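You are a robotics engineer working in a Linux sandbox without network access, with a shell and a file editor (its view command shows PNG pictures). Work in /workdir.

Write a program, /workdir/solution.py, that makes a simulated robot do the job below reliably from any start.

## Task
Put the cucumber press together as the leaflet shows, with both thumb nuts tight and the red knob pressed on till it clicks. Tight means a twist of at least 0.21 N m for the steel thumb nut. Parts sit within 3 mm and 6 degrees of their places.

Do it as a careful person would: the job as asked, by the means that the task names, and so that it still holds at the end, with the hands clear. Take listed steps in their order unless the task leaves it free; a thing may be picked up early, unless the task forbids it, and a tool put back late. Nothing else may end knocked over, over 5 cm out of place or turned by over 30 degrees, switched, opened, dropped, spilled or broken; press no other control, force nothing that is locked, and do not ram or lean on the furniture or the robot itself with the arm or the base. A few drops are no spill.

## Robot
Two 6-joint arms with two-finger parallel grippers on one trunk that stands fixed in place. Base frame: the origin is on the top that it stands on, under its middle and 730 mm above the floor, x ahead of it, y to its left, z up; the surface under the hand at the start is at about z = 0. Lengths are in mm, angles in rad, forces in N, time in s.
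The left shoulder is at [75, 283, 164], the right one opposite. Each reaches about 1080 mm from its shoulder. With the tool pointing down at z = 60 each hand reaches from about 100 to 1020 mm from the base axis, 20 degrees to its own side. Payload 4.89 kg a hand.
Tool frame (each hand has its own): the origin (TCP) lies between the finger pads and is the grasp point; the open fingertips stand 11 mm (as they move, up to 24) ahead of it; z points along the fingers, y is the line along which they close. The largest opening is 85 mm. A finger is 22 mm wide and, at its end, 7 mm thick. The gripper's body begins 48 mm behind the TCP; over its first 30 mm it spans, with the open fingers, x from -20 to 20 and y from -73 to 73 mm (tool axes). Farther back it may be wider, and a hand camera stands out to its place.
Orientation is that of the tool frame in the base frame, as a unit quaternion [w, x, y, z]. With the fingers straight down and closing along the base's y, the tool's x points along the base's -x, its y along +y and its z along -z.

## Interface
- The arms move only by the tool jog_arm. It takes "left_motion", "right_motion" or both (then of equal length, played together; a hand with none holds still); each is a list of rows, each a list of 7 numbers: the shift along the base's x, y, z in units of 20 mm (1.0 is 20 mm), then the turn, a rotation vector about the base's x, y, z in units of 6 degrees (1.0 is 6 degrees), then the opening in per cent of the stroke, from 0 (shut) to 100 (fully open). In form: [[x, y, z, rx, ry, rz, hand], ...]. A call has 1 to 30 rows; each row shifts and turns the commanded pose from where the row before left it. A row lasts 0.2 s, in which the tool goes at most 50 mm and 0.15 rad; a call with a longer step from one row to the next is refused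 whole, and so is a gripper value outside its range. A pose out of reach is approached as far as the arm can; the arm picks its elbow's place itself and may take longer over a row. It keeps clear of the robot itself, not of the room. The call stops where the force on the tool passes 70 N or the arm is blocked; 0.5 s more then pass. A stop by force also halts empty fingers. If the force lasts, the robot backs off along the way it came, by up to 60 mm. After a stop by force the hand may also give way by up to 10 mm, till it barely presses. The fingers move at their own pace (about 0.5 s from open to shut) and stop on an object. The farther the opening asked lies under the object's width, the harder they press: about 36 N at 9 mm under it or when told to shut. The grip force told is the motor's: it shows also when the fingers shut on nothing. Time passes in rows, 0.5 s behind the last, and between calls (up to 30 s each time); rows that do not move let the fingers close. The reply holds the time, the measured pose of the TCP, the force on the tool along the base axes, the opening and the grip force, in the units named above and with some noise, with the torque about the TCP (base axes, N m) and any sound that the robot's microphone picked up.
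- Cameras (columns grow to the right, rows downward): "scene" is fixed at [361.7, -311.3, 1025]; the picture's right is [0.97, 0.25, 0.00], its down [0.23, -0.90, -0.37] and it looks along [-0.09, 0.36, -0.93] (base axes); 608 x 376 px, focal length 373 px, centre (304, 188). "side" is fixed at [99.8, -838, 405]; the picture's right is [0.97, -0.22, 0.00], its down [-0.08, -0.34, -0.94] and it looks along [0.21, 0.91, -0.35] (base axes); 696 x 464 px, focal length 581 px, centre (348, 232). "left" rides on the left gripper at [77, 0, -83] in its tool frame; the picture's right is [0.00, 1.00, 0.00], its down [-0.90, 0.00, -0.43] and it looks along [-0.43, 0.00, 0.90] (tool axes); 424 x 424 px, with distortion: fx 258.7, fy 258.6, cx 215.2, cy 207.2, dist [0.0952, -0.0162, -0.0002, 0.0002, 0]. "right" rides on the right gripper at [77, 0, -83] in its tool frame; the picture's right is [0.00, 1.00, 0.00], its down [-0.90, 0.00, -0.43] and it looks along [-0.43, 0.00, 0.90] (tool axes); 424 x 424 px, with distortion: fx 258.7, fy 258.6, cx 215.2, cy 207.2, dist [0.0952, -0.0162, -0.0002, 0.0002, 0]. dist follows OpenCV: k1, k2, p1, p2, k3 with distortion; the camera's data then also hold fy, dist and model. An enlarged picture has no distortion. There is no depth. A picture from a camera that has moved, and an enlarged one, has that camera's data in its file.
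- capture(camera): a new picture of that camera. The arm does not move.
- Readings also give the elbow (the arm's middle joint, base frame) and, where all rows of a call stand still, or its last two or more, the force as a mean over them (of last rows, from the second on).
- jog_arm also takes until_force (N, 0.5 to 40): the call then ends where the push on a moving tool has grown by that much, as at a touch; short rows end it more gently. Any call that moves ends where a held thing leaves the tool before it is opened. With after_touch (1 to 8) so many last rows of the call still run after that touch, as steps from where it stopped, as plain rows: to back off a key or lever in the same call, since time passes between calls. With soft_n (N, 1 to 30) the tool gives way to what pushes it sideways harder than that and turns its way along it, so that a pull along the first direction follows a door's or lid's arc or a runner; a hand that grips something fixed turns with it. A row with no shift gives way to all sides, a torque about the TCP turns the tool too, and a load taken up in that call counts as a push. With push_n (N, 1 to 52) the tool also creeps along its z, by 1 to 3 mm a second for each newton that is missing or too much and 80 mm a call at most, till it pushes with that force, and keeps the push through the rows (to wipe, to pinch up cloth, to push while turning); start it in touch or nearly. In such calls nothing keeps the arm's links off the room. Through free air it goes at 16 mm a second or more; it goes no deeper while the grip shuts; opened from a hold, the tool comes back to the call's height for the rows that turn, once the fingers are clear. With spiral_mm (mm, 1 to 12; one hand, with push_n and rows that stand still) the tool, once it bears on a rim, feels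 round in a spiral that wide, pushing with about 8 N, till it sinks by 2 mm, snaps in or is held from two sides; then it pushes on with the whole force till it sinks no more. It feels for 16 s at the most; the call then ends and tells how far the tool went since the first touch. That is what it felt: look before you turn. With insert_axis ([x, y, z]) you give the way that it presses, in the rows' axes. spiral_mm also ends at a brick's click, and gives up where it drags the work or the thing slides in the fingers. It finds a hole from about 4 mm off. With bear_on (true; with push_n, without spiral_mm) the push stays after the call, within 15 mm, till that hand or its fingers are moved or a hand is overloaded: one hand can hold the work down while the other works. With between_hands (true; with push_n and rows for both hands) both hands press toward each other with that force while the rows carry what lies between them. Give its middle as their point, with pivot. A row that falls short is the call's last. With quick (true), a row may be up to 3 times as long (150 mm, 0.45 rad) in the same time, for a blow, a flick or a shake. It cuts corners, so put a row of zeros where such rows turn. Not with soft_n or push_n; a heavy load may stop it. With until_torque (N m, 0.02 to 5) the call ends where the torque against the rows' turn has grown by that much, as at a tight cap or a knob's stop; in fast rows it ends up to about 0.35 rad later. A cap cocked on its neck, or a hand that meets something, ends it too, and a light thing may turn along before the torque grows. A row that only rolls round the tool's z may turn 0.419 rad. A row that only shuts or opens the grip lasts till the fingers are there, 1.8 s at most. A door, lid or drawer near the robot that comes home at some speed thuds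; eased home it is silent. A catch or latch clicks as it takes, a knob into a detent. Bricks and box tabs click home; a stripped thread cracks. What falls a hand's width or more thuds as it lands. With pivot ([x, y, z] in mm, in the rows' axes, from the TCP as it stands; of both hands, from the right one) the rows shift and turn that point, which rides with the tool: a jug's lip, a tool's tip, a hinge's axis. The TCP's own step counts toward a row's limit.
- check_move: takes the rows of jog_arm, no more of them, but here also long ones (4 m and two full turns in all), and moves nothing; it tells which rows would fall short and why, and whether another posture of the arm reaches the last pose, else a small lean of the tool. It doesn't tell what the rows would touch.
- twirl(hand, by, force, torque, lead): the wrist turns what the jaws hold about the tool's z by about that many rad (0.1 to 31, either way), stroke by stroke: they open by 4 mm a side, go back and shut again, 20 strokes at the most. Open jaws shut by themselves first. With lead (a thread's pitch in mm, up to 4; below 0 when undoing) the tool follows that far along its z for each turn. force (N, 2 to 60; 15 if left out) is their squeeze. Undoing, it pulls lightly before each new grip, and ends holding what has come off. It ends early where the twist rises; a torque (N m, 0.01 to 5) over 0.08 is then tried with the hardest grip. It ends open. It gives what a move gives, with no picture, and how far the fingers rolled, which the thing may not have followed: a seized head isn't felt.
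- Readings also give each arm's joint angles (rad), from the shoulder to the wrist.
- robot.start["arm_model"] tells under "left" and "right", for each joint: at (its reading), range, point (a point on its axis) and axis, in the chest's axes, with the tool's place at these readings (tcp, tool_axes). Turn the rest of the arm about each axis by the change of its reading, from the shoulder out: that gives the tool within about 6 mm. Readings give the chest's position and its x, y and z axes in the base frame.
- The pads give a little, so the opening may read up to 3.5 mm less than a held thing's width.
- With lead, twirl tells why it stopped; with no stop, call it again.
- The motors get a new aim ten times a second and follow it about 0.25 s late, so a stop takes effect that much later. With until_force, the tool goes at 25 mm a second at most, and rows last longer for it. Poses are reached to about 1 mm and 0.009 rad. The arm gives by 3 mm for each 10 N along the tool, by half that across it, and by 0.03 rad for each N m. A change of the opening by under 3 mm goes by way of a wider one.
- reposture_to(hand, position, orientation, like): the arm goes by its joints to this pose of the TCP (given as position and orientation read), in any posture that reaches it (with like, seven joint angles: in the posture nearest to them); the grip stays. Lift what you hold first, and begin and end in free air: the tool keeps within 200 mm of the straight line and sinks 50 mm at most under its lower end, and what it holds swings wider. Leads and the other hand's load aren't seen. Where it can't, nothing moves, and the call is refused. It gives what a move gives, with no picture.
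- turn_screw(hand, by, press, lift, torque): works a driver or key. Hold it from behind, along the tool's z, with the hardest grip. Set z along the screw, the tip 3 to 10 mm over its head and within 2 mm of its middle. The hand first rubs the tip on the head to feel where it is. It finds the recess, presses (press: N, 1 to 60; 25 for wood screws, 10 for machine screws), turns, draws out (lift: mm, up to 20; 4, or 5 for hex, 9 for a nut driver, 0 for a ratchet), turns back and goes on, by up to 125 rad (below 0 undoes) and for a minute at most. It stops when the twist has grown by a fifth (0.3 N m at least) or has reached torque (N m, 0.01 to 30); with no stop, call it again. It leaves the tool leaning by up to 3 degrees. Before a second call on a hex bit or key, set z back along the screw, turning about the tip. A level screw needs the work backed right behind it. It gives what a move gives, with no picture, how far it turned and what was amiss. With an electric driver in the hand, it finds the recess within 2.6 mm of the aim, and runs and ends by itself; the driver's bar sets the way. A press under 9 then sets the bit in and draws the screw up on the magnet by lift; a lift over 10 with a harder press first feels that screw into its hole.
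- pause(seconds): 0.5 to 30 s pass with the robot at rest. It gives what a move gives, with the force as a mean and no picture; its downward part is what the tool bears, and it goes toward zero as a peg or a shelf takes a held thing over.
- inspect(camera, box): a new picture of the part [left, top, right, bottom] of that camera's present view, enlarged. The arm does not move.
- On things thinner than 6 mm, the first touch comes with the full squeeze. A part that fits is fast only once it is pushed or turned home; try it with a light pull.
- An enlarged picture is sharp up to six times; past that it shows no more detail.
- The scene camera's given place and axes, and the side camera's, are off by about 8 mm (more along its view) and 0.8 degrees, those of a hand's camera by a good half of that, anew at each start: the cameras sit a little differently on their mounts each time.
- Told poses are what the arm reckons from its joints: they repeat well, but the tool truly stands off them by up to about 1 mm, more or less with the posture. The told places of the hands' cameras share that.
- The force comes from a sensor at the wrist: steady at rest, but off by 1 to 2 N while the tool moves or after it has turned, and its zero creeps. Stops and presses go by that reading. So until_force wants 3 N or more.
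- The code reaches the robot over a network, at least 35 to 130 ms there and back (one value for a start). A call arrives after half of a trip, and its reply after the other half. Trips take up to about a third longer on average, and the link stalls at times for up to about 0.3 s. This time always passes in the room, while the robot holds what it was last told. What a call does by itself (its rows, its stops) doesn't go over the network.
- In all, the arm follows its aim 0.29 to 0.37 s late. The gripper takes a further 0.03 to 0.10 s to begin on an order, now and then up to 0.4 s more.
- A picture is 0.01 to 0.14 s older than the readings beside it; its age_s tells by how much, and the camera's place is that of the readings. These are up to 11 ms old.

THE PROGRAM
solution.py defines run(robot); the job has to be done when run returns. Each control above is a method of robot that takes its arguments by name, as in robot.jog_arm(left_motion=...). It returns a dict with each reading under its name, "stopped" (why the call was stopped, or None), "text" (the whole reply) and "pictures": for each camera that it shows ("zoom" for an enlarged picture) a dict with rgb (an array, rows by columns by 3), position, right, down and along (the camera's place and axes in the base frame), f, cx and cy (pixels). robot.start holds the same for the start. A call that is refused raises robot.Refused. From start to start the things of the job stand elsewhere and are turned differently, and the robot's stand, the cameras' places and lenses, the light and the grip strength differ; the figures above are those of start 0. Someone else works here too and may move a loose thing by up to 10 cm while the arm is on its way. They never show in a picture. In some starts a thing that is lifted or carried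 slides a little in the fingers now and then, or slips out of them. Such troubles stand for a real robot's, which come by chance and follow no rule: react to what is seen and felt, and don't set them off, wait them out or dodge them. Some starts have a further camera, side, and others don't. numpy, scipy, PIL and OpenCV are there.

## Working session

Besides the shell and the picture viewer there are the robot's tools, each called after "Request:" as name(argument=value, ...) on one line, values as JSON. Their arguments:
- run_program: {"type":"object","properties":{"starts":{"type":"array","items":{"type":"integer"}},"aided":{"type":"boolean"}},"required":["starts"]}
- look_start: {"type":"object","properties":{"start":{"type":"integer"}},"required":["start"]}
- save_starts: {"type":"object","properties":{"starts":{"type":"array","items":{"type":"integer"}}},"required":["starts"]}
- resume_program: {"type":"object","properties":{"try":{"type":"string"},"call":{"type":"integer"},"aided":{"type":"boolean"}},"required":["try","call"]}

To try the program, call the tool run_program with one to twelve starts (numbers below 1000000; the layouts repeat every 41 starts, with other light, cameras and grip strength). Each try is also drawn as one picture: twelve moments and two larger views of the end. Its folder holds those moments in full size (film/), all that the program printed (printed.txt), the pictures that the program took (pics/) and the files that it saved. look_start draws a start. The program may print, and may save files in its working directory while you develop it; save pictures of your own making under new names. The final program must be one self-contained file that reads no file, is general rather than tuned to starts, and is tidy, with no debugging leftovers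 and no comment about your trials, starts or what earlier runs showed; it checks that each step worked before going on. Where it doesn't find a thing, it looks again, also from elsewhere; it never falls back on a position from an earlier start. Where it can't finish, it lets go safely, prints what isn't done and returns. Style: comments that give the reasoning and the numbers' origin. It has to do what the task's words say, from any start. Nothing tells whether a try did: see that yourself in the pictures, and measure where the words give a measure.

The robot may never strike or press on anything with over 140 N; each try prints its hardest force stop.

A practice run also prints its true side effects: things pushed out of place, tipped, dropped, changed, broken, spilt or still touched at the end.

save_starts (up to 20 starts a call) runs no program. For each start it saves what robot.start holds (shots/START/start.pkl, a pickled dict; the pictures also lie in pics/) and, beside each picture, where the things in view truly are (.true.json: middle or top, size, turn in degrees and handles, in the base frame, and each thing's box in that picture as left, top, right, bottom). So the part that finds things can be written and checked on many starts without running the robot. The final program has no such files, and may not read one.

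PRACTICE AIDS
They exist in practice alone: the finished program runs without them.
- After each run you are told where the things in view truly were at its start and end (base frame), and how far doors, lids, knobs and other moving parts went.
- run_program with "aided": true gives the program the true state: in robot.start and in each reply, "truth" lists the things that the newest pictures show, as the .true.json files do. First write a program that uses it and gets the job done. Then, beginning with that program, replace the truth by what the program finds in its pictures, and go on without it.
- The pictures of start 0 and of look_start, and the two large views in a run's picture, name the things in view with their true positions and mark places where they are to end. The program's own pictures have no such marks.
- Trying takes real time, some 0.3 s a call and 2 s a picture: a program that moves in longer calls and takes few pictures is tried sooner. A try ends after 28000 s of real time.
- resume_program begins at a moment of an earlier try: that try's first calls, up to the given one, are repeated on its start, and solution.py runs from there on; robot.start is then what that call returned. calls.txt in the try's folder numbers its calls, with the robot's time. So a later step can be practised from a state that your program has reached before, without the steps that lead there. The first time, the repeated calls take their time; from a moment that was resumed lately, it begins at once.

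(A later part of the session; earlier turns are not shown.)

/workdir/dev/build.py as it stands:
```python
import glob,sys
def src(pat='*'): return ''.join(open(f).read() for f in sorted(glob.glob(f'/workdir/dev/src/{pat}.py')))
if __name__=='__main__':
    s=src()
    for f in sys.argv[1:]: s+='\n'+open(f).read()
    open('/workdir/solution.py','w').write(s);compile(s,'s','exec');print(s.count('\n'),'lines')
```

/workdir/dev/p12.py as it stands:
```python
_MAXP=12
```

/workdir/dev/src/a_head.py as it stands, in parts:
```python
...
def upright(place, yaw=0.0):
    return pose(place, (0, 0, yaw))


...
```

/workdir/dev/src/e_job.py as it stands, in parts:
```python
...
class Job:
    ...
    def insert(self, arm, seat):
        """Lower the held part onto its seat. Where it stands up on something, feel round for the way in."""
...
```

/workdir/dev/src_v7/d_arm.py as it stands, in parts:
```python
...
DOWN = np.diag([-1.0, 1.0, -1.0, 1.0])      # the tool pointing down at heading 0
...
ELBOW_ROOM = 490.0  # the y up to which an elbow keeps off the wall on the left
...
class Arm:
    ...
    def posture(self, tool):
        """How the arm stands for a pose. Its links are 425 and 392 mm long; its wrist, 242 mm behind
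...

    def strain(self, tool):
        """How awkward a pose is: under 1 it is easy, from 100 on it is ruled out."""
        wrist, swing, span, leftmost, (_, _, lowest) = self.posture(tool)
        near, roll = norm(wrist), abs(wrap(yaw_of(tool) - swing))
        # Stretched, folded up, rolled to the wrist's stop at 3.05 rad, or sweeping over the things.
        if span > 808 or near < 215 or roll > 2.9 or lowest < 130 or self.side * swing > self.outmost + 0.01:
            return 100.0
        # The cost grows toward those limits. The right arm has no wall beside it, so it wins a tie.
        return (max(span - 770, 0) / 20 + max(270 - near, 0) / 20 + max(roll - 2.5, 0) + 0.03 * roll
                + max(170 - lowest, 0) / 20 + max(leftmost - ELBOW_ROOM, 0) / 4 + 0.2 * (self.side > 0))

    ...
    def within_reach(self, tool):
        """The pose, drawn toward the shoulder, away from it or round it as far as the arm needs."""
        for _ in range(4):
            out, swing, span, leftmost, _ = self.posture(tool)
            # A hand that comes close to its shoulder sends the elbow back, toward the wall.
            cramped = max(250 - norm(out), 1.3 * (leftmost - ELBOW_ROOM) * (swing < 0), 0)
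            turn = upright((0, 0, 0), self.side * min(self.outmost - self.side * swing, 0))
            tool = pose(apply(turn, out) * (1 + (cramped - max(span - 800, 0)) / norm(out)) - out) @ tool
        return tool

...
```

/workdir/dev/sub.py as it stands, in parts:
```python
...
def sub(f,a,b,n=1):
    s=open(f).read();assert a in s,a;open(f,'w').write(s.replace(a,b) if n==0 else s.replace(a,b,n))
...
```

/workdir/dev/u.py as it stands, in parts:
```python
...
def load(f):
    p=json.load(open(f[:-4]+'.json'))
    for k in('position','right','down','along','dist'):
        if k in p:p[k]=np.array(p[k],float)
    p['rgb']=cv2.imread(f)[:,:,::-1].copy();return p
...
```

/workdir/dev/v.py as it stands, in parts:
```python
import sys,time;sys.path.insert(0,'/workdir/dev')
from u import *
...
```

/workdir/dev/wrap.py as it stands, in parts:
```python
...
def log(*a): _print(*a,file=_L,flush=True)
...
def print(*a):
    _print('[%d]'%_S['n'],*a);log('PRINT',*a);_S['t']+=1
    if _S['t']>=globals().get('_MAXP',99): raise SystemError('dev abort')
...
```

Request:
run_program(starts=[105,117,118,119,120,121,122,123,124,125,126,127], aided=true)

```text
start 105: the program ran to its end; ended at 1053 s after 682 calls; force stops 0; side effects: none; picture: runs/038_start105/film.png
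truly, at the start (base frame, mm): press base middle [138.0, -109.0, 76.0], turned 92.0 degrees; juice cup middle [98.0, 64.0, 13.0], turned 179.0 degrees; press shelf middle [255.0, 166.0, 15.0], turned -14.0 degrees; strainer funnel middle [269.0, 11.0, 18.0], turned -74.0 degrees; press barrel middle [292.0, -300.0, 30.0], turned -178.0 degrees; press plunger middle [263.0, -114.0, 47.0], turned -140.0 degrees; press yoke middle [276.0, 246.0, 17.0], turned -14.0 degrees; steel thumb nut middle [390.0, -198.0, 8.0], turned 101.0 degrees; steel thumb nut middle [352.0, -149.0, 8.0], turned -1.0 degrees; palm knob middle [230.0, -381.0, 13.0], turned 79.0 degrees; cucumber press leaflet middle [536.0, -65.0, 133.0], turned -89.0 degrees; bar rest middle [265.0, 203.0, 6.0], turned -14.0 degrees; strainer rest middle [269.0, 11.0, 9.0], turned -74.0 degrees
truly, at the end (base frame, mm): press base middle [137.0, -109.0, 76.0], turned 91.0 degrees; juice cup middle [137.0, -109.0, 25.0], turned -131.0 degrees; press shelf middle [137.0, -110.0, 55.0], turned -89.0 degrees; strainer funnel middle [136.0, -110.0, 58.0], turned -84.0 degrees; press barrel middle [136.0, -110.0, 98.0], turned 140.0 degrees; press plunger middle [137.0, -110.0, 121.0], turned 87.0 degrees; press yoke middle [137.0, -110.0, 134.0], turned 90.0 degrees; steel thumb nut middle [136.0, -49.0, 147.0], turned 37.0 degrees; steel thumb nut middle [138.0, -169.0, 147.0], turned -59.0 degrees; palm knob middle [137.0, -110.0, 170.0], turned -131.0 degrees; strainer rest middle [269.0, 11.0, 9.0], turned -74.0 degrees; bar rest middle [265.0, 203.0, 6.0], turned -14.0 degrees; cucumber press leaflet middle [536.0, -65.0, 133.0], turned -89.0 degrees
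END

start 117: the program ran to its end; ended at 943 s after 624 calls; force stops 0; side effects: none; picture: runs/038_start117/film.png
truly, at the start (base frame, mm): press base middle [210.0, 13.0, 76.0], turned 178.0 degrees; juice cup middle [466.0, 126.0, 13.0], turned 101.0 degrees; press shelf middle [275.0, 301.0, 15.0], turned -24.0 degrees; strainer funnel middle [375.0, 84.0, 16.0], turned -139.0 degrees; press barrel middle [338.0, -210.0, 30.0], turned -139.0 degrees; press plunger middle [357.0, -45.0, 47.0], turned -37.0 degrees; press yoke middle [309.0, 377.0, 17.0], turned -24.0 degrees; steel thumb nut middle [437.0, -49.0, 8.0], turned 102.0 degrees; steel thumb nut middle [255.0, -90.0, 8.0], turned -48.0 degrees; palm knob middle [555.0, -301.0, 13.0], turned 125.0 degrees; cucumber press leaflet middle [622.0, 36.0, 133.0], turned -91.0 degrees; strainer rest middle [365.0, 170.0, 9.0], turned -90.0 degrees; bar rest middle [291.0, 336.0, 6.0], turned -24.0 degrees
truly, at the end (base frame, mm): press base middle [210.0, 12.0, 76.0], turned 177.0 degrees; juice cup middle [210.0, 12.0, 25.0], turned 154.0 degrees; press shelf middle [210.0, 13.0, 55.0], turned -3.0 degrees; strainer funnel middle [211.0, 13.0, 58.0], turned -58.0 degrees; press barrel middle [211.0, 14.0, 98.0], turned -132.0 degrees; press plunger middle [211.0, 13.0, 121.0], turned -105.0 degrees; press yoke middle [210.0, 13.0, 134.0], turned -3.0 degrees; steel thumb nut middle [270.0, 9.0, 147.0], turned 149.0 degrees; steel thumb nut middle [150.0, 15.0, 147.0], turned -166.0 degrees; palm knob middle [211.0, 13.0, 170.0], turned 27.0 degrees; strainer rest middle [365.0, 170.0, 9.0], turned -90.0 degrees; bar rest middle [291.0, 336.0, 6.0], turned -24.0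 degrees
END

start 118: the program ran to its end; ended at 955 s after 618 calls; force stops 0; side effects: none; picture: runs/038_start118/film.png
truly, at the start (base frame, mm): press base middle [152.0, -50.0, 76.0], turned -81.0 degrees; juice cup middle [182.0, 137.0, 13.0], turned 118.0 degrees; press shelf middle [363.0, 277.0, 15.0], turned 31.0 degrees; strainer funnel middle [415.0, 74.0, 16.0], turned -158.0 degrees; press barrel middle [280.0, -126.0, 30.0], turned 120.0 degrees; press plunger middle [454.0, -30.0, 47.0], turned -77.0 degrees; press yoke middle [320.0, 348.0, 17.0], turned 31.0 degrees; steel thumb nut middle [312.0, 19.0, 8.0], turned 43.0 degrees; steel thumb nut middle [164.0, -263.0, 8.0], turned -65.0 degrees; palm knob middle [426.0, -145.0, 13.0], turned 113.0 degrees; cucumber press leaflet middle [623.0, -37.0, 133.0], turned -90.0 degrees; bar rest middle [344.0, 310.0, 6.0], turned 31.0 degrees; strainer rest middle [365.0, 170.0, 9.0], turned -90.0 degrees; cell cap middle [465.0, -465.0, 13.0], turned -90.0 degrees; cell cap middle [390.0, -465.0, 13.0], turned -90.0 degrees
truly, at the end (base frame, mm): press base middle [152.0, -51.0, 76.0], turned -83.0 degrees; juice cup middle [152.0, -51.0, 25.0], turned 130.0 degrees; press shelf middle [151.0, -51.0, 55.0], turned 97.0 degrees; strainer funnel middle [152.0, -50.0, 58.0], turned 155.0 degrees; press barrel middle [152.0, -50.0, 98.0], turned 132.0 degrees; press plunger middle [153.0, -50.0, 121.0], turned -50.0 degrees; press yoke middle [152.0, -51.0, 134.0], turned 97.0 degrees; steel thumb nut middle [159.0, -111.0, 147.0], turned -11.0 degrees; steel thumb nut middle [144.0, 8.0, 147.0], turned -68.0 degrees; palm knob middle [153.0, -50.0, 170.0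], turned 41.0 degrees; strainer rest middle [365.0, 170.0, 9.0], turned -90.0 degrees
END

start 119: the program ran to its end; ended at 1005 s after 647 calls; force stops 0; side effects: none; picture: runs/038_start119/film.png
truly, at the start (base frame, mm): press base middle [290.0, 0.0, 76.0], turned -90.0 degrees; juice cup middle [116.0, 163.0, 13.0], turned -132.0 degrees; press shelf middle [413.0, 256.0, 15.0], turned -2.0 degrees; strainer funnel middle [258.0, 176.0, 16.0], turned 3.0 degrees; press barrel middle [228.0, -309.0, 30.0], turned 6.0 degrees; press plunger middle [422.0, -21.0, 47.0], turned 140.0 degrees; press yoke middle [416.0, 339.0, 17.0], turned -2.0 degrees; steel thumb nut middle [421.0, -336.0, 8.0], turned -30.0 degrees; steel thumb nut middle [209.0, -138.0, 8.0], turned -35.0 degrees; palm knob middle [131.0, -25.0, 13.0], turned 112.0 degrees; cucumber press leaflet middle [604.0, -25.0, 133.0], turned -86.0 degrees; bar rest middle [414.0, 294.0, 6.0], turned -2.0 degrees; cell cap middle [465.0, -465.0, 13.0], turned -90.0 degrees; strainer rest middle [365.0, 170.0, 9.0], turned -90.0 degrees
truly, at the end (base frame, mm): press base middle [289.0, 0.0, 76.0], turned -92.0 degrees; juice cup middle [289.0, 1.0, 25.0], turned -144.0 degrees; press shelf middle [288.0, 0.0, 55.0], turned 89.0 degrees; strainer funnel middle [289.0, 1.0, 58.0], turned -8.0 degrees; press barrel middle [288.0, 1.0, 98.0], turned 30.0 degrees; press plunger middle [289.0, 1.0, 121.0], turned 126.0 degrees; press yoke middle [289.0, 1.0, 134.0], turned 88.0 degrees; steel thumb nut middle [287.0, -60.0, 147.0], turned -92.0 degrees; steel thumb nut middle [291.0, 60.0, 147.0], turned 170.0 degrees; palm knob middle [289.0, 1.0, 170.0],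 turned -23.0 degrees; strainer rest middle [365.0, 170.0, 9.0], turned -90.0 degrees; cucumber press leaflet middle [604.0, -25.0, 133.0], turned -86.0 degrees; bar rest middle [414.0, 294.0, 6.0], turned -2.0 degrees
truly, parts that move: second left window sash turns from 0 (shut) to 80 (open) degrees: 0 at the start, 0 to 0 on the way, 0 at the end
END

start 120: the program ran to its end; ended at 1039 s after 673 calls; force stops 0; side effects: none; picture: runs/038_start120/film.png
truly, at the start (base frame, mm): press base middle [268.0, -95.0, 76.0], turned -86.0 degrees; juice cup middle [396.0, -72.0, 13.0], turned 104.0 degrees; press shelf middle [410.0, 184.0, 15.0], turned 0.0 degrees; strainer funnel middle [151.0, 12.0, 16.0], turned -54.0 degrees; press barrel middle [407.0, -394.0, 30.0], turned -152.0 degrees; press plunger middle [403.0, -166.0, 47.0], turned -145.0 degrees; press yoke middle [410.0, 267.0, 17.0], turned 0.0 degrees; steel thumb nut middle [154.0, -164.0, 8.0], turned -8.0 degrees; steel thumb nut middle [183.0, -313.0, 8.0], turned -144.0 degrees; palm knob middle [210.0, -428.0, 13.0], turned -134.0 degrees; cucumber press leaflet middle [570.0, -73.0, 133.0], turned -91.0 degrees; strainer rest middle [365.0, 70.0, 9.0], turned -90.0 degrees; cell cap middle [465.0, -565.0, 13.0], turned -90.0 degrees; bar rest middle [410.0, 222.0, 6.0], turned 0.0 degrees; cell cap middle [390.0, -565.0, 13.0], turned -90.0 degrees; round cell middle [320.0, -565.0, 25.0], turned -90.0 degrees
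truly, at the end (base frame, mm): press base middle [267.0, -97.0, 76.0], turned -88.0 degrees; juice cup middle [266.0, -97.0, 25.0], turned 96.0 degrees; press shelf middle [267.0, -97.0, 55.0], turned 92.0 degrees; strainer funnel middle [267.0, -96.0, 58.0], turned -77.0 degrees; press barrel middle [267.0, -96.0, 98.0], turned 170.0 degrees; press plunger middle [267.0, -97.0, 121.0], turned -138.0 degrees; press yoke middle [267.0, -97.0, 134.0], turned 92.0 degrees; steel thumb nut middle [269.0, -157.0, 147.0], turned -31.0 degrees; steel thumb nut middle [265.0, -37.0, 147.0], turned -120.0 degrees; palm knob middle [267.0, -97.0, 170.0], turned 133.0 degrees; strainer rest middle [365.0, 70.0, 9.0], turned -90.0 degrees; cucumber press leaflet middle [570.0, -73.0, 133.0], turned -91.0 degrees
[208] Setback: the barrel has been moved.
END

start 121: the program ran to its end; ended at 958 s after 606 calls; force stops 0; side effects: none; picture: runs/038_start121/film.png
truly, at the start (base frame, mm): press base middle [160.0, -95.0, 76.0], turned 69.0 degrees; juice cup middle [183.0, 148.0, 13.0], turned 13.0 degrees; press shelf middle [367.0, 196.0, 15.0], turned 1.0 degrees; strainer funnel middle [399.0, -39.0, 16.0], turned -5.0 degrees; press barrel middle [376.0, -305.0, 30.0], turned -58.0 degrees; press plunger middle [443.0, -200.0, 47.0], turned -76.0 degrees; press yoke middle [365.0, 279.0, 17.0], turned 1.0 degrees; steel thumb nut middle [376.0, -148.0, 8.0], turned -33.0 degrees; steel thumb nut middle [427.0, -443.0, 8.0], turned 31.0 degrees; palm knob middle [349.0, -466.0, 13.0], turned 153.0 degrees; cucumber press leaflet middle [617.0, -53.0, 133.0], turned -92.0 degrees; strainer rest middle [365.0, 70.0, 9.0], turned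 -90.0 degrees; cell cap middle [465.0, -565.0, 13.0], turned -90.0 degrees; cell cap middle [390.0, -565.0, 13.0], turned -90.0 degrees; bar rest middle [366.0, 234.0, 6.0], turned 1.0 degrees; round cell middle [320.0, -565.0, 25.0], turned -90.0 degrees
truly, at the end (base frame, mm): press base middle [160.0, -95.0, 76.0], turned 68.0 degrees; juice cup middle [160.0, -95.0, 25.0], turned -19.0 degrees; press shelf middle [159.0, -95.0, 55.0], turned 68.0 degrees; strainer funnel middle [160.0, -94.0, 58.0], turned -36.0 degrees; press barrel middle [160.0, -94.0, 98.0], turned -60.0 degrees; press plunger middle [161.0, -94.0, 121.0], turned -93.0 degrees; press yoke middle [160.0, -95.0, 134.0], turned 68.0 degrees; steel thumb nut middle [137.0, -151.0, 147.0], turned -118.0 degrees; steel thumb nut middle [182.0, -40.0, 147.0], turned 172.0 degrees; palm knob middle [161.0, -94.0, 170.0], turned -59.0 degrees; strainer rest middle [365.0, 70.0, 9.0], turned -90.0 degrees
END

start 122: the program ran to its end; ended at 949 s after 609 calls; force stops 0; side effects: none; picture: runs/038_start122/film.png
truly, at the start (base frame, mm): press base middle [181.0, -78.0, 76.0], turned 109.0 degrees; juice cup middle [207.0, 88.0, 13.0], turned 22.0 degrees; press shelf middle [304.0, 195.0, 15.0], turned -16.0 degrees; strainer funnel middle [451.0, 63.0, 16.0], turned -101.0 degrees; press barrel middle [421.0, -102.0, 30.0], turned -34.0 degrees; press plunger middle [301.0, -285.0, 47.0], turned 96.0 degrees; press yoke middle [327.0, 275.0, 17.0], turned -16.0 degrees; steel thumb nut middle [250.0, -216.0, 8.0], turned -43.0 degrees; steel thumb nut middle [465.0, -205.0, 8.0], turned 122.0 degrees; palm knob middle [324.0, -55.0, 13.0], turned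 97.0 degrees; cucumber press leaflet middle [603.0, -149.0, 133.0], turned -88.0 degrees; cell cap middle [465.0, -565.0, 13.0], turned -90.0 degrees; bar rest middle [315.0, 232.0, 6.0], turned -16.0 degrees; strainer rest middle [365.0, 70.0, 9.0], turned -90.0 degrees; cell cap middle [390.0, -565.0, 13.0], turned -90.0 degrees
truly, at the end (base frame, mm): press base middle [180.0, -79.0, 76.0], turned 107.0 degrees; juice cup middle [180.0, -79.0, 25.0], turned 59.0 degrees; press shelf middle [180.0, -78.0, 55.0], turned -73.0 degrees; strainer funnel middle [180.0, -77.0, 58.0], turned -89.0 degrees; press barrel middle [180.0, -77.0, 98.0], turned 3.0 degrees; press plunger middle [180.0, -78.0, 121.0], turned 164.0 degrees; press yoke middle [180.0, -79.0, 134.0], turned -72.0 degrees; steel thumb nut middle [162.0, -21.0, 147.0], turned -73.0 degrees; steel thumb nut middle [198.0, -136.0, 147.0], turned 152.0 degrees; palm knob middle [180.0, -78.0, 170.0], turned -10.0 degrees; strainer rest middle [365.0, 70.0, 9.0], turned -90.0 degrees; bar rest middle [315.0, 231.0, 6.0], turned -16.0 degrees
END

start 123: the program ran to its end; ended at 1040 s after 680 calls; force stops 0; side effects: none; picture: runs/038_start123/film.png
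truly, at the start (base frame, mm): press base middle [202.0, -75.0, 76.0], turned 165.0 degrees; juice cup middle [263.0, 74.0, 13.0], turned 47.0 degrees; press shelf middle [223.0, 295.0, 15.0], turned -17.0 degrees; strainer funnel middle [130.0, 131.0, 16.0], turned 12.0 degrees; press barrel middle [404.0, -23.0, 30.0], turned 4.0 degrees; press plunger middle [134.0, -217.0, 47.0], turned 87.0 degrees; press yoke middle [247.0, 374.0, 17.0], turned -17.0 degrees; steel thumb nut middle [207.0, -252.0, 8.0], turned -32.0 degrees; steel thumb nut middle [247.0, -352.0, 8.0], turned 94.0 degrees; palm knob middle [361.0, -208.0, 13.0], turned 63.0 degrees; cucumber press leaflet middle [575.0, 93.0, 133.0], turned -83.0 degrees; strainer rest middle [365.0, 170.0, 9.0], turned -90.0 degrees; bar rest middle [234.0, 331.0, 6.0], turned -17.0 degrees; cell cap middle [465.0, -465.0, 13.0], turned -90.0 degrees; cell cap middle [390.0, -465.0, 13.0], turned -90.0 degrees
truly, at the end (base frame, mm): press base middle [202.0, -75.0, 76.0], turned 164.0 degrees; juice cup middle [202.0, -75.0, 25.0], turned 13.0 degrees; press shelf middle [203.0, -76.0, 55.0], turned 164.0 degrees; strainer funnel middle [203.0, -76.0, 58.0], turned 51.0 degrees; press barrel middle [203.0, -76.0, 98.0], turned 13.0 degrees; press plunger middle [203.0, -76.0, 121.0], turned 117.0 degrees; press yoke middle [203.0, -76.0, 134.0], turned 164.0 degrees; steel thumb nut middle [145.0, -59.0, 147.0], turned -51.0 degrees; steel thumb nut middle [260.0, -92.0, 147.0], turned -4.0 degrees; palm knob middle [203.0, -76.0, 170.0], turned -60.0 degrees; strainer rest middle [365.0, 170.0, 9.0], turned -90.0 degrees
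[337] Setback: the yoke had to be pushed home.
END

start 124: the program ran to its end; ended at 997 s after 627 calls; force stops 0; side effects: none; picture: runs/038_start124/film.png
truly, at the start (base frame, mm): press base middle [284.0, -21.0, 76.0], turned 174.0 degrees; juice cup middle [438.0, 26.0, 13.0], turned -25.0 degrees; press shelf middle [196.0, 169.0, 15.0], turned -12.0 degrees; strainer funnel middle [406.0, 261.0, 16.0], turned 93.0 degrees; press barrel middle [440.0, -149.0, 30.0], turned -50.0 degrees; press plunger middle [389.0, -374.0, 47.0], turned 175.0 degrees; press yoke middle [213.0, 250.0, 17.0], turned -12.0 degrees; steel thumb nut middle [131.0, -126.0, 8.0], turned -119.0 degrees; steel thumb nut middle [317.0, -210.0, 8.0], turned -73.0 degrees; palm knob middle [213.0, -271.0, 13.0], turned -78.0 degrees; cell cap middle [465.0, -465.0, 13.0], turned -90.0 degrees; cucumber press leaflet middle [610.0, 13.0, 133.0], turned -91.0 degrees; cell cap middle [390.0, -465.0, 13.0], turned -90.0 degrees; strainer rest middle [365.0, 170.0, 9.0], turned -90.0 degrees; round cell middle [320.0, -465.0, 25.0], turned -90.0 degrees; gear cover middle [380.0, -555.0, 17.0], turned -180.0 degrees
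truly, at the end (base frame, mm): press base middle [283.0, -23.0, 76.0], turned 173.0 degrees; juice cup middle [284.0, -22.0, 25.0], turned 22.0 degrees; press shelf middle [283.0, -22.0, 55.0], turned -7.0 degrees; strainer funnel middle [284.0, -21.0, 58.0], turned 127.0 degrees; press barrel middle [284.0, -21.0, 98.0], turned -47.0 degrees; press plunger middle [284.0, -22.0, 121.0], turned -167.0 degrees; press yoke middle [284.0, -23.0, 134.0], turned -6.0 degrees; steel thumb nut middle [343.0, -30.0, 147.0], turned -108.0 degrees; steel thumb nut middle [223.0, -15.0, 147.0], turned -123.0 degrees; palm knob middle [284.0, -22.0, 171.0], turned -65.0 degrees; strainer rest middle [365.0, 170.0, 9.0], turned -90.0 degrees; bar rest middle [204.0, 205.0, 6.0], turned -12.0 degrees; cucumber press leaflet middle [610.0, 13.0, 133.0], turned -91.0 degrees
END

start 125: the program ran to its end; ended at 1109 s after 701 calls; force stops 0; side effects: none; picture: runs/038_start125/film.png
truly, at the start (base frame, mm): press base middle [371.0, -49.0, 76.0], turned -151.0 degrees; juice cup middle [288.0, 113.0, 13.0], turned -80.0 degrees; press shelf middle [349.0, 229.0, 15.0], turned -15.0 degrees; strainer funnel middle [189.0, 60.0, 16.0], turned 59.0 degrees; press barrel middle [345.0, -195.0, 30.0], turned -8.0 degrees; press plunger middle [500.0, -339.0, 47.0], turned -177.0 degrees; press yoke middle [370.0, 309.0, 17.0], turned -15.0 degrees; steel thumb nut middle [184.0, -147.0, 8.0], turned -153.0 degrees; steel thumb nut middle [466.0, -187.0, 8.0], turned -40.0 degrees; palm knob middle [248.0, -284.0, 13.0], turned -43.0 degrees; cucumber press leaflet middle [608.0, -21.0, 133.0], turned -89.0 degrees; bar rest middle [359.0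, 265.0, 6.0], turned -15.0 degrees; strainer rest middle [365.0, 120.0, 9.0], turned -90.0 degrees; cell cap middle [465.0, -515.0, 13.0], turned -90.0 degrees; cell cap middle [390.0, -515.0, 13.0], turned -90.0 degrees; round cell middle [320.0, -515.0, 25.0], turned -90.0 degrees
truly, at the end (base frame, mm): press base middle [371.0, -49.0, 76.0], turned -151.0 degrees; juice cup middle [371.0, -48.0, 25.0], turned -26.0 degrees; press shelf middle [371.0, -48.0, 55.0], turned 29.0 degrees; strainer funnel middle [371.0, -48.0, 58.0], turned 97.0 degrees; press barrel middle [371.0, -47.0, 98.0], turned 1.0 degrees; press plunger middle [370.0, -48.0, 121.0], turned -40.0 degrees; press yoke middle [370.0, -49.0, 134.0], turned -151.0 degrees; steel thumb nut middle [423.0, -20.0, 147.0], turned 93.0 degrees; steel thumb nut middle [318.0, -78.0, 147.0], turned 4.0 degrees; palm knob middle [371.0, -48.0, 171.0], turned 6.0 degrees; cucumber press leaflet middle [608.0, -21.0, 133.0], turned -89.0 degrees; strainer rest middle [365.0, 120.0, 9.0], turned -90.0 degrees; bar rest middle [359.0, 265.0, 6.0], turned -15.0 degrees
[135] Setback: the shelf slipped out of the hand.
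[382] Setback: the thumb nut has been moved.
END

start 126: the program ran to its end; ended at 937 s after 612 calls; force stops 0; side effects: none; picture: runs/038_start126/film.png
truly, at the start (base frame, mm): press base middle [252.0, 1.0, 76.0], turned 68.0 degrees; juice cup middle [81.0, 157.0, 13.0], turned -33.0 degrees; press shelf middle [376.0, 270.0, 15.0], turned -17.0 degrees; strainer funnel middle [416.0, 72.0, 16.0], turned -96.0 degrees; press barrel middle [407.0, -146.0, 30.0], turned 136.0 degrees; press plunger middle [136.0, -182.0, 47.0], turned 71.0 degrees; press yoke middle [401.0, 349.0, 17.0], turned -17.0 degrees; steel thumb nut middle [423.0, -60.0, 8.0], turned 128.0 degrees; steel thumb nut middle [332.0, -345.0, 8.0], turned -119.0 degrees; palm knob middle [482.0, -304.0, 13.0], turned 56.0 degrees; cucumber press leaflet middle [605.0, -26.0, 133.0], turned -87.0 degrees; strainer rest middle [365.0, 170.0, 9.0], turned -90.0 degrees; bar rest middle [387.0, 306.0, 6.0], turned -17.0 degrees; cell cap middle [465.0, -465.0, 13.0], turned -90.0 degrees; cell cap middle [390.0, -465.0, 13.0], turned -90.0 degrees; round cell middle [320.0, -465.0, 25.0], turned -90.0 degrees
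truly, at the end (base frame, mm): press base middle [252.0, 1.0, 76.0], turned 67.0 degrees; juice cup middle [251.0, 1.0, 25.0], turned -67.0 degrees; press shelf middle [252.0, 1.0, 55.0], turned 67.0 degrees; strainer funnel middle [251.0, 1.0, 58.0], turned -128.0 degrees; press barrel middle [251.0, 2.0, 98.0], turned 133.0 degrees; press plunger middle [252.0, 2.0, 121.0], turned -2.0 degrees; press yoke middle [251.0, 2.0, 134.0], turned 67.0 degrees; steel thumb nut middle [228.0, -54.0, 147.0], turned 90.0 degrees; steel thumb nut middle [275.0, 56.0, 147.0], turned 131.0 degrees; palm knob middle [252.0, 2.0, 171.0], turned -22.0 degrees; strainer rest middle [365.0, 170.0, 9.0], turned -90.0 degrees; cucumber press leaflet middle [605.0, -26.0, 133.0], turned -87.0 degrees; bar rest middle [387.0, 306.0, 6.0], turned -17.0 degrees
END

start 127: the program ran to its end; ended at 1301 s after 864 calls; force stops 0; side effects: pressed on window with the arm or base; picture: runs/038_start127/film.png
truly, at the start (base frame, mm): press base middle [271.0, -161.0, 76.0], turned 9.0 degrees; juice cup middle [125.0, 119.0, 13.0], turned 139.0 degrees; press shelf middle [324.0, 151.0, 15.0], turned 0.0 degrees; strainer funnel middle [197.0, -37.0, 16.0], turned -147.0 degrees; press barrel middle [272.0, -481.0, 30.0], turned 117.0 degrees; press plunger middle [426.0, -279.0, 47.0], turned 24.0 degrees; press yoke middle [324.0, 234.0, 17.0], turned 0.0 degrees; steel thumb nut middle [337.0, -38.0, 8.0], turned -52.0 degrees; steel thumb nut middle [397.0, -400.0, 8.0], turned -157.0 degrees; palm knob middle [223.0, -301.0, 13.0], turned 179.0 degrees; cucumber press leaflet middle [568.0, 21.0, 133.0], turned -105.0 degrees; cell cap middle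 [465.0, -565.0, 13.0], turned -90.0 degrees; cell cap middle [390.0, -565.0, 13.0], turned -90.0 degrees; round cell middle [320.0, -565.0, 25.0], turned -90.0 degrees; round cell middle [255.0, -565.0, 25.0], turned -90.0 degrees; gear cover middle [380.0, -655.0, 17.0], turned -180.0 degrees
truly, at the end (base frame, mm): press base middle [270.0, -161.0, 76.0], turned 8.0 degrees; juice cup middle [269.0, -161.0, 25.0], turned 127.0 degrees; press shelf middle [270.0, -161.0, 55.0], turned 8.0 degrees; strainer funnel middle [270.0, -161.0, 58.0], turned 150.0 degrees; press barrel middle [270.0, -161.0, 98.0], turned 150.0 degrees; press plunger middle [270.0, -161.0, 121.0], turned 56.0 degrees; press yoke middle [270.0, -161.0, 134.0], turned 7.0 degrees; steel thumb nut middle [329.0, -153.0, 147.0], turned -143.0 degrees; steel thumb nut middle [210.0, -169.0, 147.0], turned -131.0 degrees; palm knob middle [270.0, -161.0, 170.0], turned -168.0 degrees; strainer rest middle [365.0, 70.0, 9.0], turned -90.0 degrees; cucumber press leaflet middle [568.0, 21.0, 133.0], turned -105.0 degrees
[67] ARM left upper arm leant on something, up to 164 N
[67] Setback: the left arm met something on its way.
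[69] ARM left upper arm leant on something, up to 72 N
[128] ARM left upper arm leant on something, up to 58 N
[128] Setback: the left arm met something on its way.
[130] ARM left upper arm leant on something, up to 71 N
[288] Setback: the strainer has been moved.
[397] Setback: the barrel has to be stood up and gripped anew.
END
```

```bash
cd /workdir; awk '{if($1 ~ /^[0-9]+$/) n=$1; if(n>=1&&n<=132) print}' runs/038_start127/log.txt | grep -E " l |PRINT|SEARCH" | sed 's/jog_a //; s/, /,/g; s/ F \[.* w / /' | cut -c1-260; python3 - <<'EOF'
import pickle
S=pickle.load(open('/workdir/runs/038_start127/rec.pkl','rb'))
seen={}
for n,T in S['truth'].items():
    for t in T or []:
        if 'wind' in t['name'] or 'sash' in t['name'] or 'sill' in t['name']: seen[t['name'],tuple(t.get('centre',()))]=t
for k,t in seen.items(): print({a:b for a,b in t.items() if a!='box'})
EOF
```

```text
2 3s l move<prepare<persist n3 [559.6,41.2,420.2] 85.2 0.1 ey359 
4 6s l travel<prepare<persist n11 [419.3,280.2,449.8] 85.2 0.1 ey415 
8 13s l travel<park<use<survey n15 [119.3,130.7,693.2] 85.2 0.0 ey430 
   SEARCH plunger [11,12,15,16,19,20] [array([ 422.,-275.,   0.]),array([276.,244.,  0.])] 0.9s
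   SEARCH juice cup [11,12,15,16,19,20] [array([128.,115.,  0.])] 0.6s
   SEARCH barrel [11,12,15,16,19,20] [array([ 267.,-478.,   0.]),array([209.,-44.,  0.])] 0.9s
   SEARCH thumb nut [11,12,15,16,19,20] [array([ 393.,-396.,   0.]),array([342.,-43.,  0.]),array([390.,235.,  0.]),array([268.,235.,  0.])] 1.1s
   SEARCH juice cup [11,12,15,16,19,20] [array([125.,119.,  0.])] 0.6s
   SEARCH barrel [11,12,15,16,19,20] [array([ 271.,-479.,   0.]),array([205.,-40.,  0.])] 0.9s
   SEARCH thumb nut [11,12,15,16,19,20] [array([ 397.,-400.,   0.]),array([337.,-39.,  0.]),array([386.,237.,  0.]),array([267.,151.,  0.])] 1.0s
55 83s l travel<look_over<calibrate n13 [91.6,-12.4,399.8] 85.2 0.0 ey487 
58 86s l travel<look_over<calibrate n9 [90.1,9.6,189.9] 85.2 0.1 ey485 
61 91s l travel<look_over<calibrate n16 [268.4,231.0,294.7] 85.2 0.0 ey472 
64 95s l travel<look_over<calibrate n17 [284.5,222.4,295.2] 85.2 0.1 ey470 
67 100s l travel<look_over<calibrate n17 [-9.7,-15.2,294.3] 85.2 0.1 ey487 the left upper arm leant on something,up to 164 N stopped in row 17 (left hand): the arm was blocked (upper arm on something outside); the commanded pose is now the measured one
PRINT Setback: the left arm met something on its way.
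69 104s l travel<park<use<survey n16 [119.8,130.6,693.8] 85.2 0.2 ey430 the left upper arm leant on something,up to 72 N
   SEARCH plunger [72,73,76,77,80,81] [array([ 426.,-279.,   0.]),array([-77., 31.,  0.])] 0.9s
   SEARCH juice cup [72,73,76,77,80,81] [array([125.,118.,  0.])] 0.7s
   SEARCH barrel [72,73,76,77,80,81] [array([ 271.,-480.,   0.])] 1.1s
   SEARCH thumb nut [72,73,76,77,80,81] [array([ 396.,-400.,   0.]),array([337.,-40.,  0.]),array([265.,238.,  0.]),array([ 174.,-159.,   0.])] 1.2s
   SEARCH juice cup [72,73,76,77,80,81] [array([125.,118.,  0.])] 0.6s
   SEARCH barrel [72,73,76,77,80,81] [array([ 271.,-480.,   0.])] 0.9s
   SEARCH thumb nut [72,73,76,77,80,81] [array([ 396.,-400.,   0.]),array([337.,-40.,  0.]),array([265.,238.,  0.]),array([ 174.,-159.,   0.])] 1.1s
116 176s l travel<look_over<calibrate n13 [90.8,-12.5,399.6] 85.2 0.0 ey488 
119 179s l travel<look_over<calibrate n8 [90.0,9.2,190.0] 85.2 0.2 ey484 
122 184s l travel<look_over<calibrate n16 [268.5,230.7,294.4] 85.2 0.1 ey472 
125 189s l travel<look_over<calibrate n18 [284.7,222.1,294.7] 85.2 0.0 ey471 
128 193s l travel<look_over<calibrate n17 [-10.0,-15.6,295.1] 85.2 0.0 ey487 the left upper arm leant on something,up to 58 N stopped in row 17 (left hand): the arm was blocked (upper arm on something outside); the commanded pose is now the measured one
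PRINT Setback: the left arm met something on its way.
130 198s l travel<park<use<survey n16 [120.0,130.2,693.4] 85.2 0.0 ey431 the left upper arm leant on something,up to 71 N
```

```bash
cd /workdir; ls runs/038_start127 runs/038_start127/film | head -40; ls runs/038_start127/pics | head -8; sed -n 60,70p runs/038_start127/calls.txt | cut -c1-200
```

```text
runs/038_start127:
calls.txt
film
film.png
log.txt
pics
printed.txt
rec.pkl
solution.py

runs/038_start127/film:
00_0s.png
01_44s.png
02_96s.png
03_142s.png
04_205s.png
05_284s.png
06_451s.png
07_635s.png
08_784s.png
09_926s.png
10_1143s.png
11_1301s.png
000_left.json
000_left.png
000_right.json
000_right.png
000_scene.json
000_scene.png
000_side.json
000_side.png
60 86.7 s check_move
61 90.6 s jog_arm
62 90.7 s inspect
63 91.2 s check_move
64 95.3 s jog_arm
65 95.4 s inspect
66 95.9 s check_move
67 100.0 s jog_arm
68 100.4 s check_move
69 104.3 s jog_arm
70 104.7 s check_move
```

View /workdir/runs/038_start127/film/02_96s.png

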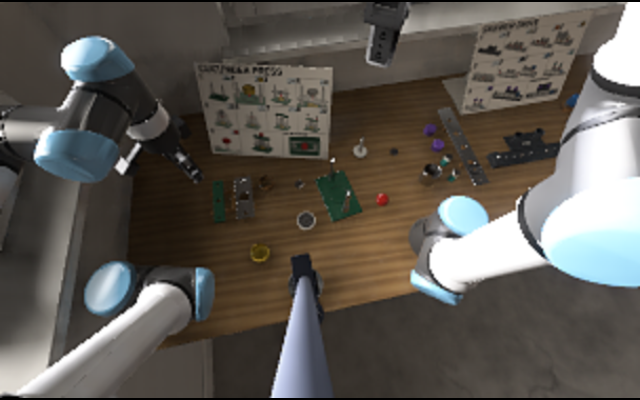

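```bash
cd /workdir; grep -l "leant" runs/*/log.txt | while read f; do echo $f $(grep -m2 -E "^[0-9].*leant" $f | sed 's/jog_a //; s/, /,/g; s/ F \[.* w / /' | cut -c1-130); done
```

```text
runs/011_start0/log.txt 5 travel [-90. 200. 400.] 9.7 [-10.4,171.1,400.9] [0.006,0.595,0.803,0.008] 85.1 0.0 STOP ['the left forearm leant on something,up 6 travel [ 280.06 -177. 410. ] 12.9 [280.4,-176.5,408.8] [-0.001,0.708,0.706,0.0] 85.1 0.1 ['the left forearm leant on someth
runs/011_start16/log.txt 5 travel [-90. 200. 400.] 9.9 [-11.3,170.8,400.2] [0.005,0.598,0.802,0.005] 85.1 0.0 STOP ['the left forearm leant on something,up 6 travel [ 280.06 -177. 410. ] 13.1 [280.6,-176.1,408.7] [0.002,0.705,0.709,0.001] 85.1 0.2 ['the left forearm leant on somet
runs/011_start19/log.txt 5 travel [-90. 200. 400.] 9.4 [108.9,165.6,399.1] [0.0,0.469,0.883,0.006] 85.2 0.1 STOP ['the left forearm leant on something,up t 6 travel [ 280.06 -177. 410. ] 13.0 [280.0,-176.5,409.0] [0.002,0.706,0.708,0.0] 85.2 0.0 ['the left forearm leant on somethi
runs/011_start4/log.txt 5 travel [-90. 200. 400.] 10.8 [103.4,151.7,399.7] [0.0,0.478,0.878,0.006] 85.3 0.1 STOP ['the left forearm leant on something,up
runs/011_start6/log.txt 5 travel [-90. 200. 400.] 9.5 [67.4,160.8,400.6] [0.002,0.505,0.863,0.009] 85.0 0.0 STOP ['the left forearm leant on something,up 6 travel [ 280.06 -177. 410. ] 12.7 [280.7,-175.8,408.0] [-0.002,0.708,0.706,0.002] 85.0 0.0 ['the left forearm leant on some
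runs/011_start8/log.txt 5 travel [-90. 200. 400.] 10.3 [-12.3,171.4,400.2] [0.003,0.598,0.802,0.007] 85.1 0.0 STOP ['the left forearm leant on something,u 6 travel [ 280.06 -177. 410. ] 13.5 [280.0,-175.9,408.7] [-0.001,0.708,0.707,0.002] 85.1 0.1 ['the left forearm leant on some
runs/011_start9/log.txt 5 travel [-90. 200. 400.] 9.0 [-11.4,171.5,399.5] [0.004,0.598,0.801,0.008] 85.3 0.1 STOP ['the left forearm leant on something,up 6 travel [ 280.06 -177. 410. ] 12.1 [281.0,-176.0,409.3] [-0.001,0.708,0.707,0.001] 85.3 0.0 ['the left forearm leant on some
runs/021_start18/log.txt 104 100s l travel<look_over<calibrate<prepare n13 [276.6,98.0,295.5] 85.1 0.1 ey488 the left forearm leant on something,up to 59 N 173 126s l travel<look_over<calibrate<prepare n12 [189.9,21.1,399.7] 85.1 0.2 ey487 the left forearm leant on something,up to 49 N
runs/021_start19/log.txt 81 82s l travel<look_over<calibrate<prepare n13 [342.1,209.6,295.2] 85.2 0.1 ey454 the left forearm leant on something,up to 27 N
runs/021_start20/log.txt 34 50s r travel<look_over<calibrate<prepare n14 [280.8,-304.0,294.7] 85.1 0.1 ey430 the right upper arm leant on something,up to 6 36 52s r travel<look_over<calibrate<prepare n14 [282.8,-305.2,295.4] 85.1 0.0 ey430 the right upper arm leant on something,up to 7
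runs/023_start23/log.txt 165 279s l move n11 [385.2,10.2,252.3] 58.0 22.4 ey337 the left wrist leant on something,up to 28 N stopped in row 11 (left hand): 166 280s l open_to<_run_code n1 [385.2,10.1,252.2] 85.2 0.1 ey337 the left wrist leant on something,up to 8 N heard: thud
runs/025_start24/log.txt 286 413s l move<place<persist n9 [390.1,-261.7,221.6] 57.5 21.7 ey175 the left wrist leant on something,up to 30 N 287 414s l open_to<place<persist n1 [390.7,-261.2,222.4] 85.1 0.1 ey174 the left wrist leant on something,up to 37 N heard: thud
runs/025_start31/log.txt 165 204s r move<grab<grab<pick n8 [72.5,251.8,72.7] 72.5 0.1 ey432 the right forearm leant on something,up to 103 N stopped in row 204 256s r move<grab<grab<pick n3 [77.3,250.2,26.5] 72.5 0.1 ey432 the right forearm leant on something,up to 20 N
runs/025_start32/log.txt 544 834s l move<place<persist n10 [414.0,-23.2,215.4] 13.7 37.5 ey339 the left wrist leant on something,up to 6 N
runs/025_start33/log.txt 989 1486s r travel<set_down<withdraw<persist n12 [299.2,179.5,54.8] 29.0 38.9 ey429 the right forearm leant on something,up to 5 N 990 1492s r move<set_down<withdraw<persist n26 [299.2,179.7,20.1] 29.0 38.7 ey429 the right forearm leant on something,up to 6 N s
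runs/030_start59/log.txt 719 915s l open_to<grab<grab<pick n1 [381.8,210.2,27.7] 34.0 0.0 ey416 the left forearm leant on something,up to 6 N 720 916s l open_to<grab<grab<pick n1 [381.9,210.3,27.8] 28.8 37.6 ey416 the left forearm leant on something,up to 7 N
runs/038_start127/log.txt 67 100s l travel<look_over<calibrate n17 [-9.7,-15.2,294.3] 85.2 0.1 ey487 the left upper arm leant on something,up to 164 N stopp 69 104s l travel<park<use<survey n16 [119.8,130.6,693.8] 85.2 0.2 ey430 the left upper arm leant on something,up to 72 N
```

```bash
cd /workdir; python3 -c "
import cv2,numpy as np
a=cv2.imread('runs/038_start127/pics/000_side.png');b=cv2.imread('runs/038_start127/pics/000_scene.png')
b=np.pad(b,((0,a.shape[0]-b.shape[0]),(0,0),(0,0)));m=np.hstack([a,b]);cv2.imwrite('/tmp/m.png',np.uint8(255*(m/255.)**0.7))"; cat runs/038_start127/pics/000_side.json | tr -d ' \n' | cut -c1-400; echo;  cat runs/038_start127/pics/000_scene.json | tr -d ' \n' | cut -c1-400
```

```text
{"position":[397.4,-992.4,361.7],"right":[0.9725,0.2331,0.0],"down":[0.0633,-0.264,-0.9625],"along":[-0.2243,0.9359,-0.2714],"f":637.4,"cx":348.0,"cy":232.0,"age_s":0.09}

{"position":[-96.6,-13.8,832.3],"right":[-0.2109,-0.9775,0.0],"down":[-0.8873,0.1914,-0.4196],"along":[0.4101,-0.0885,-0.9077],"f":259.4,"cx":304.0,"cy":188.0,"age_s":0.088}
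```

View /tmp/m.png

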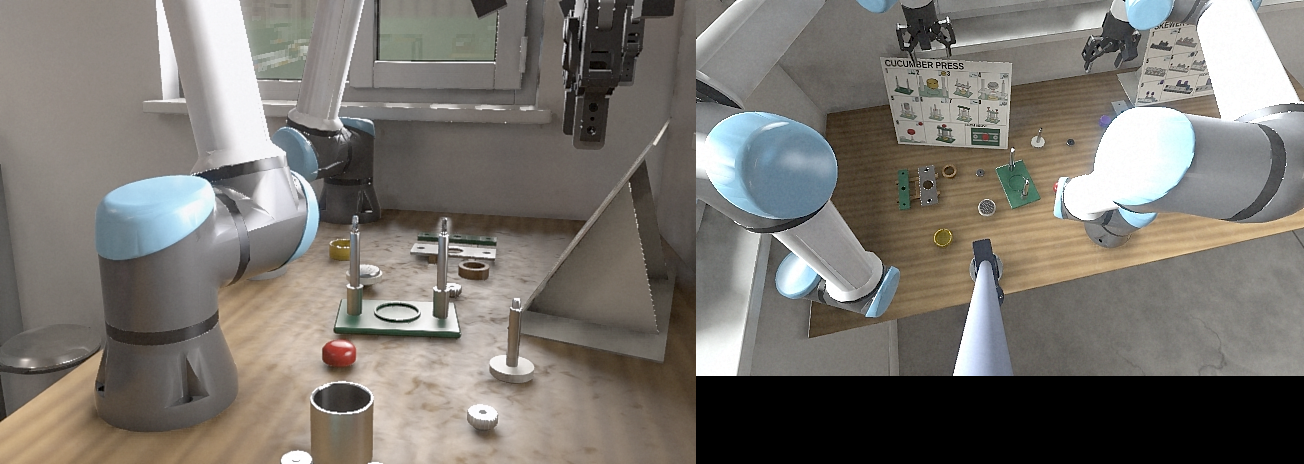

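```bash
cd /workdir; python3 - <<'EOF'
import glob,re,numpy as np,collections,pickle
D=collections.defaultdict(list)
for f in sorted(glob.glob('runs/0[23]*/log.txt')):
    if f<'runs/028': continue
    m={}
    for l in open(f):
        g=re.match(r'\d+ \d+s jog_a l (\S+) n\d+ \[([-\d.]+), ([-\d.]+), ([-\d.]+)\]',l)
        if g:
            x,y=float(g[2])-60,float(g[3])-420;s=np.degrees(np.arctan2(y,x)+np.arcsin(min(134/np.hypot(x,y),1)))
            k='calib' if 'calib' in g[1] else 'look' if 'look_over' in g[1] else 'work'
            m[k]=min(m.get(k,0),s);m['max']=max(m.get('max',-99),s)
    for k,s in m.items(): D[k].append((round(s),f.split('start')[1].split('/')[0]))
for k,v in D.items(): print(k,' '.join('%d:%s'%a for a in sorted(v,reverse=k=='max')[:22]))
EOF
```

```text
work -81:74 -76:100 -76:59 -75:102 -75:51 -75:59 -75:61 -75:92 -74:108 -74:113 -74:50 -74:53 -74:53 -74:67 -74:72 -74:91 -74:91 -74:94 -73:47 -73:88 -72:109 -72:111
max 102:63 102:63 102:63 71:94 71:94 49:53 47:69 46:110 40:53 39:77 32:104 28:51 27:92 20:76 19:107 17:49 15:66 14:90 14:57 11:44 11:119 11:117
calib -85:111 -85:70 -85:94 -83:119 -83:37 -83:67 -82:108 -82:46 -82:78 -82:87 -81:106 -81:127 -81:46 -81:65 -78:109 -78:68 -75:102 -75:49 -75:61 -75:90 -74:100 -74:59
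look -86:74 -81:51 -80:102 -80:46 -80:53 -80:61 -80:92 -79:50 -79:53 -78:105 -78:70 -75:100 -75:47 -75:59 -75:77 -75:88 -75:88 -74:56 -74:63 -74:91 -74:91 -74:96
```

```bash
cd /workdir; python3 - <<'EOF'
import cv2,numpy as np,json
out=[]
for cam,box in (('side',(130,60,570,240)),('scene',(0,150,220,376))):
    c=json.load(open(f'runs/038_start127/pics/000_{cam}.json'));im=cv2.imread(f'runs/038_start127/pics/000_{cam}.png');k=2
    im=cv2.resize(im[box[1]:box[3],box[0]:box[2]],None,fx=k,fy=k,interpolation=cv2.INTER_CUBIC)
    R=np.array([c['right'],c['down'],c['along']])
    for (y,z),col in (((545,0),(0,255,0)),((490,250),(0,0,255)),((490,220),(255,0,0))):
        for x in range(-350,500,50):
            l=R@(np.array([x,y,z])-c['position']);u=(np.array([c['cx'],c['cy']])+c['f']*l[:2]/l[2]-box[:2])*k
            cv2.circle(im,(int(u[0]),int(u[1])),2,col,-1)
    out.append(np.pad(im,((0,452-im.shape[0]),(0,0),(0,0))))
cv2.imwrite('/tmp/m.png',np.hstack(out))
EOF
```

```text
(no output)
```

View /tmp/m.png

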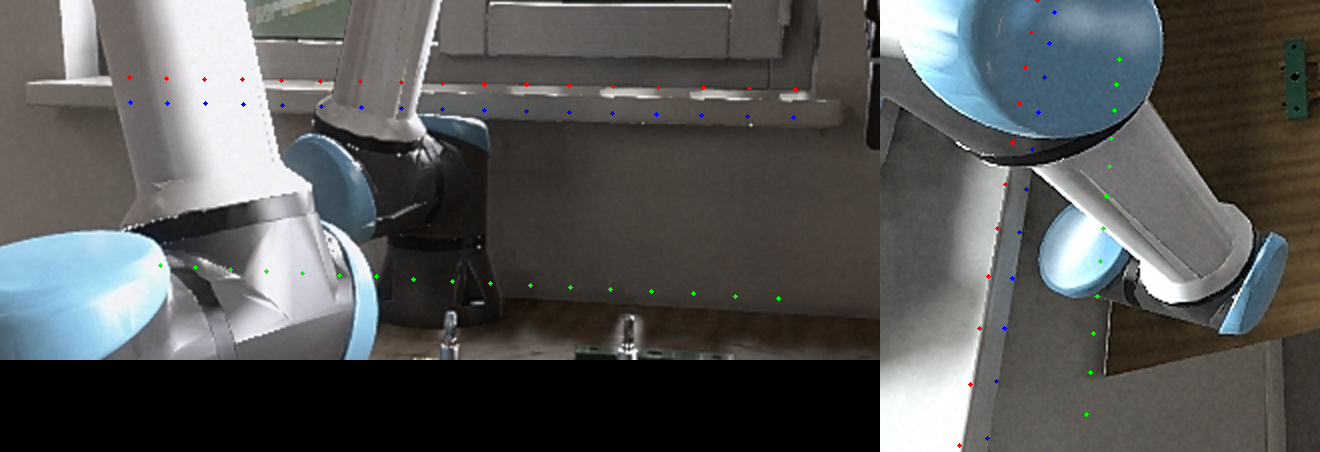

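```bash
cd /workdir/dev; python3 - <<'EOF'
import sys;sys.path.insert(0,'/workdir/dev')
from sub import *
sub('d_arm.py','''    def strain(self, tool):
        """How awkward''','''    def overswing(self, swing, leftmost):
        """By how much the arm has swung too far: outward onto a tall thing, or inward onto the window sill."""
        # From 1.22 rad on, an upper arm that leans back toward the wall comes within 15 mm of the sill.
        inmost = 1.22 + max(ELBOW_ROOM - leftmost, 0) / 460
        return self.side * max(self.side * swing - self.outmost, 0) + min(swing + inmost, 0)

    def strain(self, tool):
        """How awkward''')
sub('d_arm.py',"self.side * swing > self.outmost + 0.01:","abs(self.overswing(swing, leftmost)) > 0.02:")
sub('d_arm.py',"turn = upright((0, 0, 0), self.side * min(self.outmost - self.side * swing, 0))","turn = upright((0, 0, 0), -self.overswing(swing, leftmost))")
EOF
cat > k1.py <<'EOF'
from v import *
import re
exec(src('[de]_*'))
st=pickle.load(open(glob.glob('/workdir/shots/*/start.pkl')[0],'rb'))
class Rb: start=st
a=Arm(Rb,'left',dict(st));worst=0
for x in range(-100,500,20):
    for y in range(-300,450,20):
        for z in (190,295,400,694):
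            t=a.within_reach(upright((x,y,z),-1)@DOWN);p=a.posture(t);o=abs(a.overswing(p.swing,p.leftmost))
            if o>0.02 and y<200: worst+=1
print('unconverged',worst)
print(a.within_reach(upright((-10,-15,295),-1)@DOWN)[:3,3])
# logged poses that the new rule forbids
import collections;C=collections.defaultdict(set)
for f in sorted(glob.glob('/workdir/runs/03*/log.txt')):
    for l in open(f):
        g=re.match(r'\d+ \d+s jog_a l (\S+) n\d+ \[([-\d.]+), ([-\d.]+), ([-\d.]+)\]',l)
        if g:
            p=a.posture(upright([float(g[i]) for i in (2,3,4)])@DOWN)
            if abs(a.overswing(p.swing,p.leftmost))>0.02: C[g[1]].add(f.split('start')[1].split('/')[0])
for k,v in C.items(): print(k,*v)
EOF
python3 k1.py
```

```text
unconverged 2
[ 77.14 -20.24 295.  ]
travel<look_over<calibrate 61 87 111 119 78 59 127 102 100 70 108 67
travel<look_over<locate 96
```

```bash
cd /workdir; python3 dev/build.py dev/wrap.py dev/p12.py; cp -r dev/src dev/src_v8
```

```text
1582 lines
```

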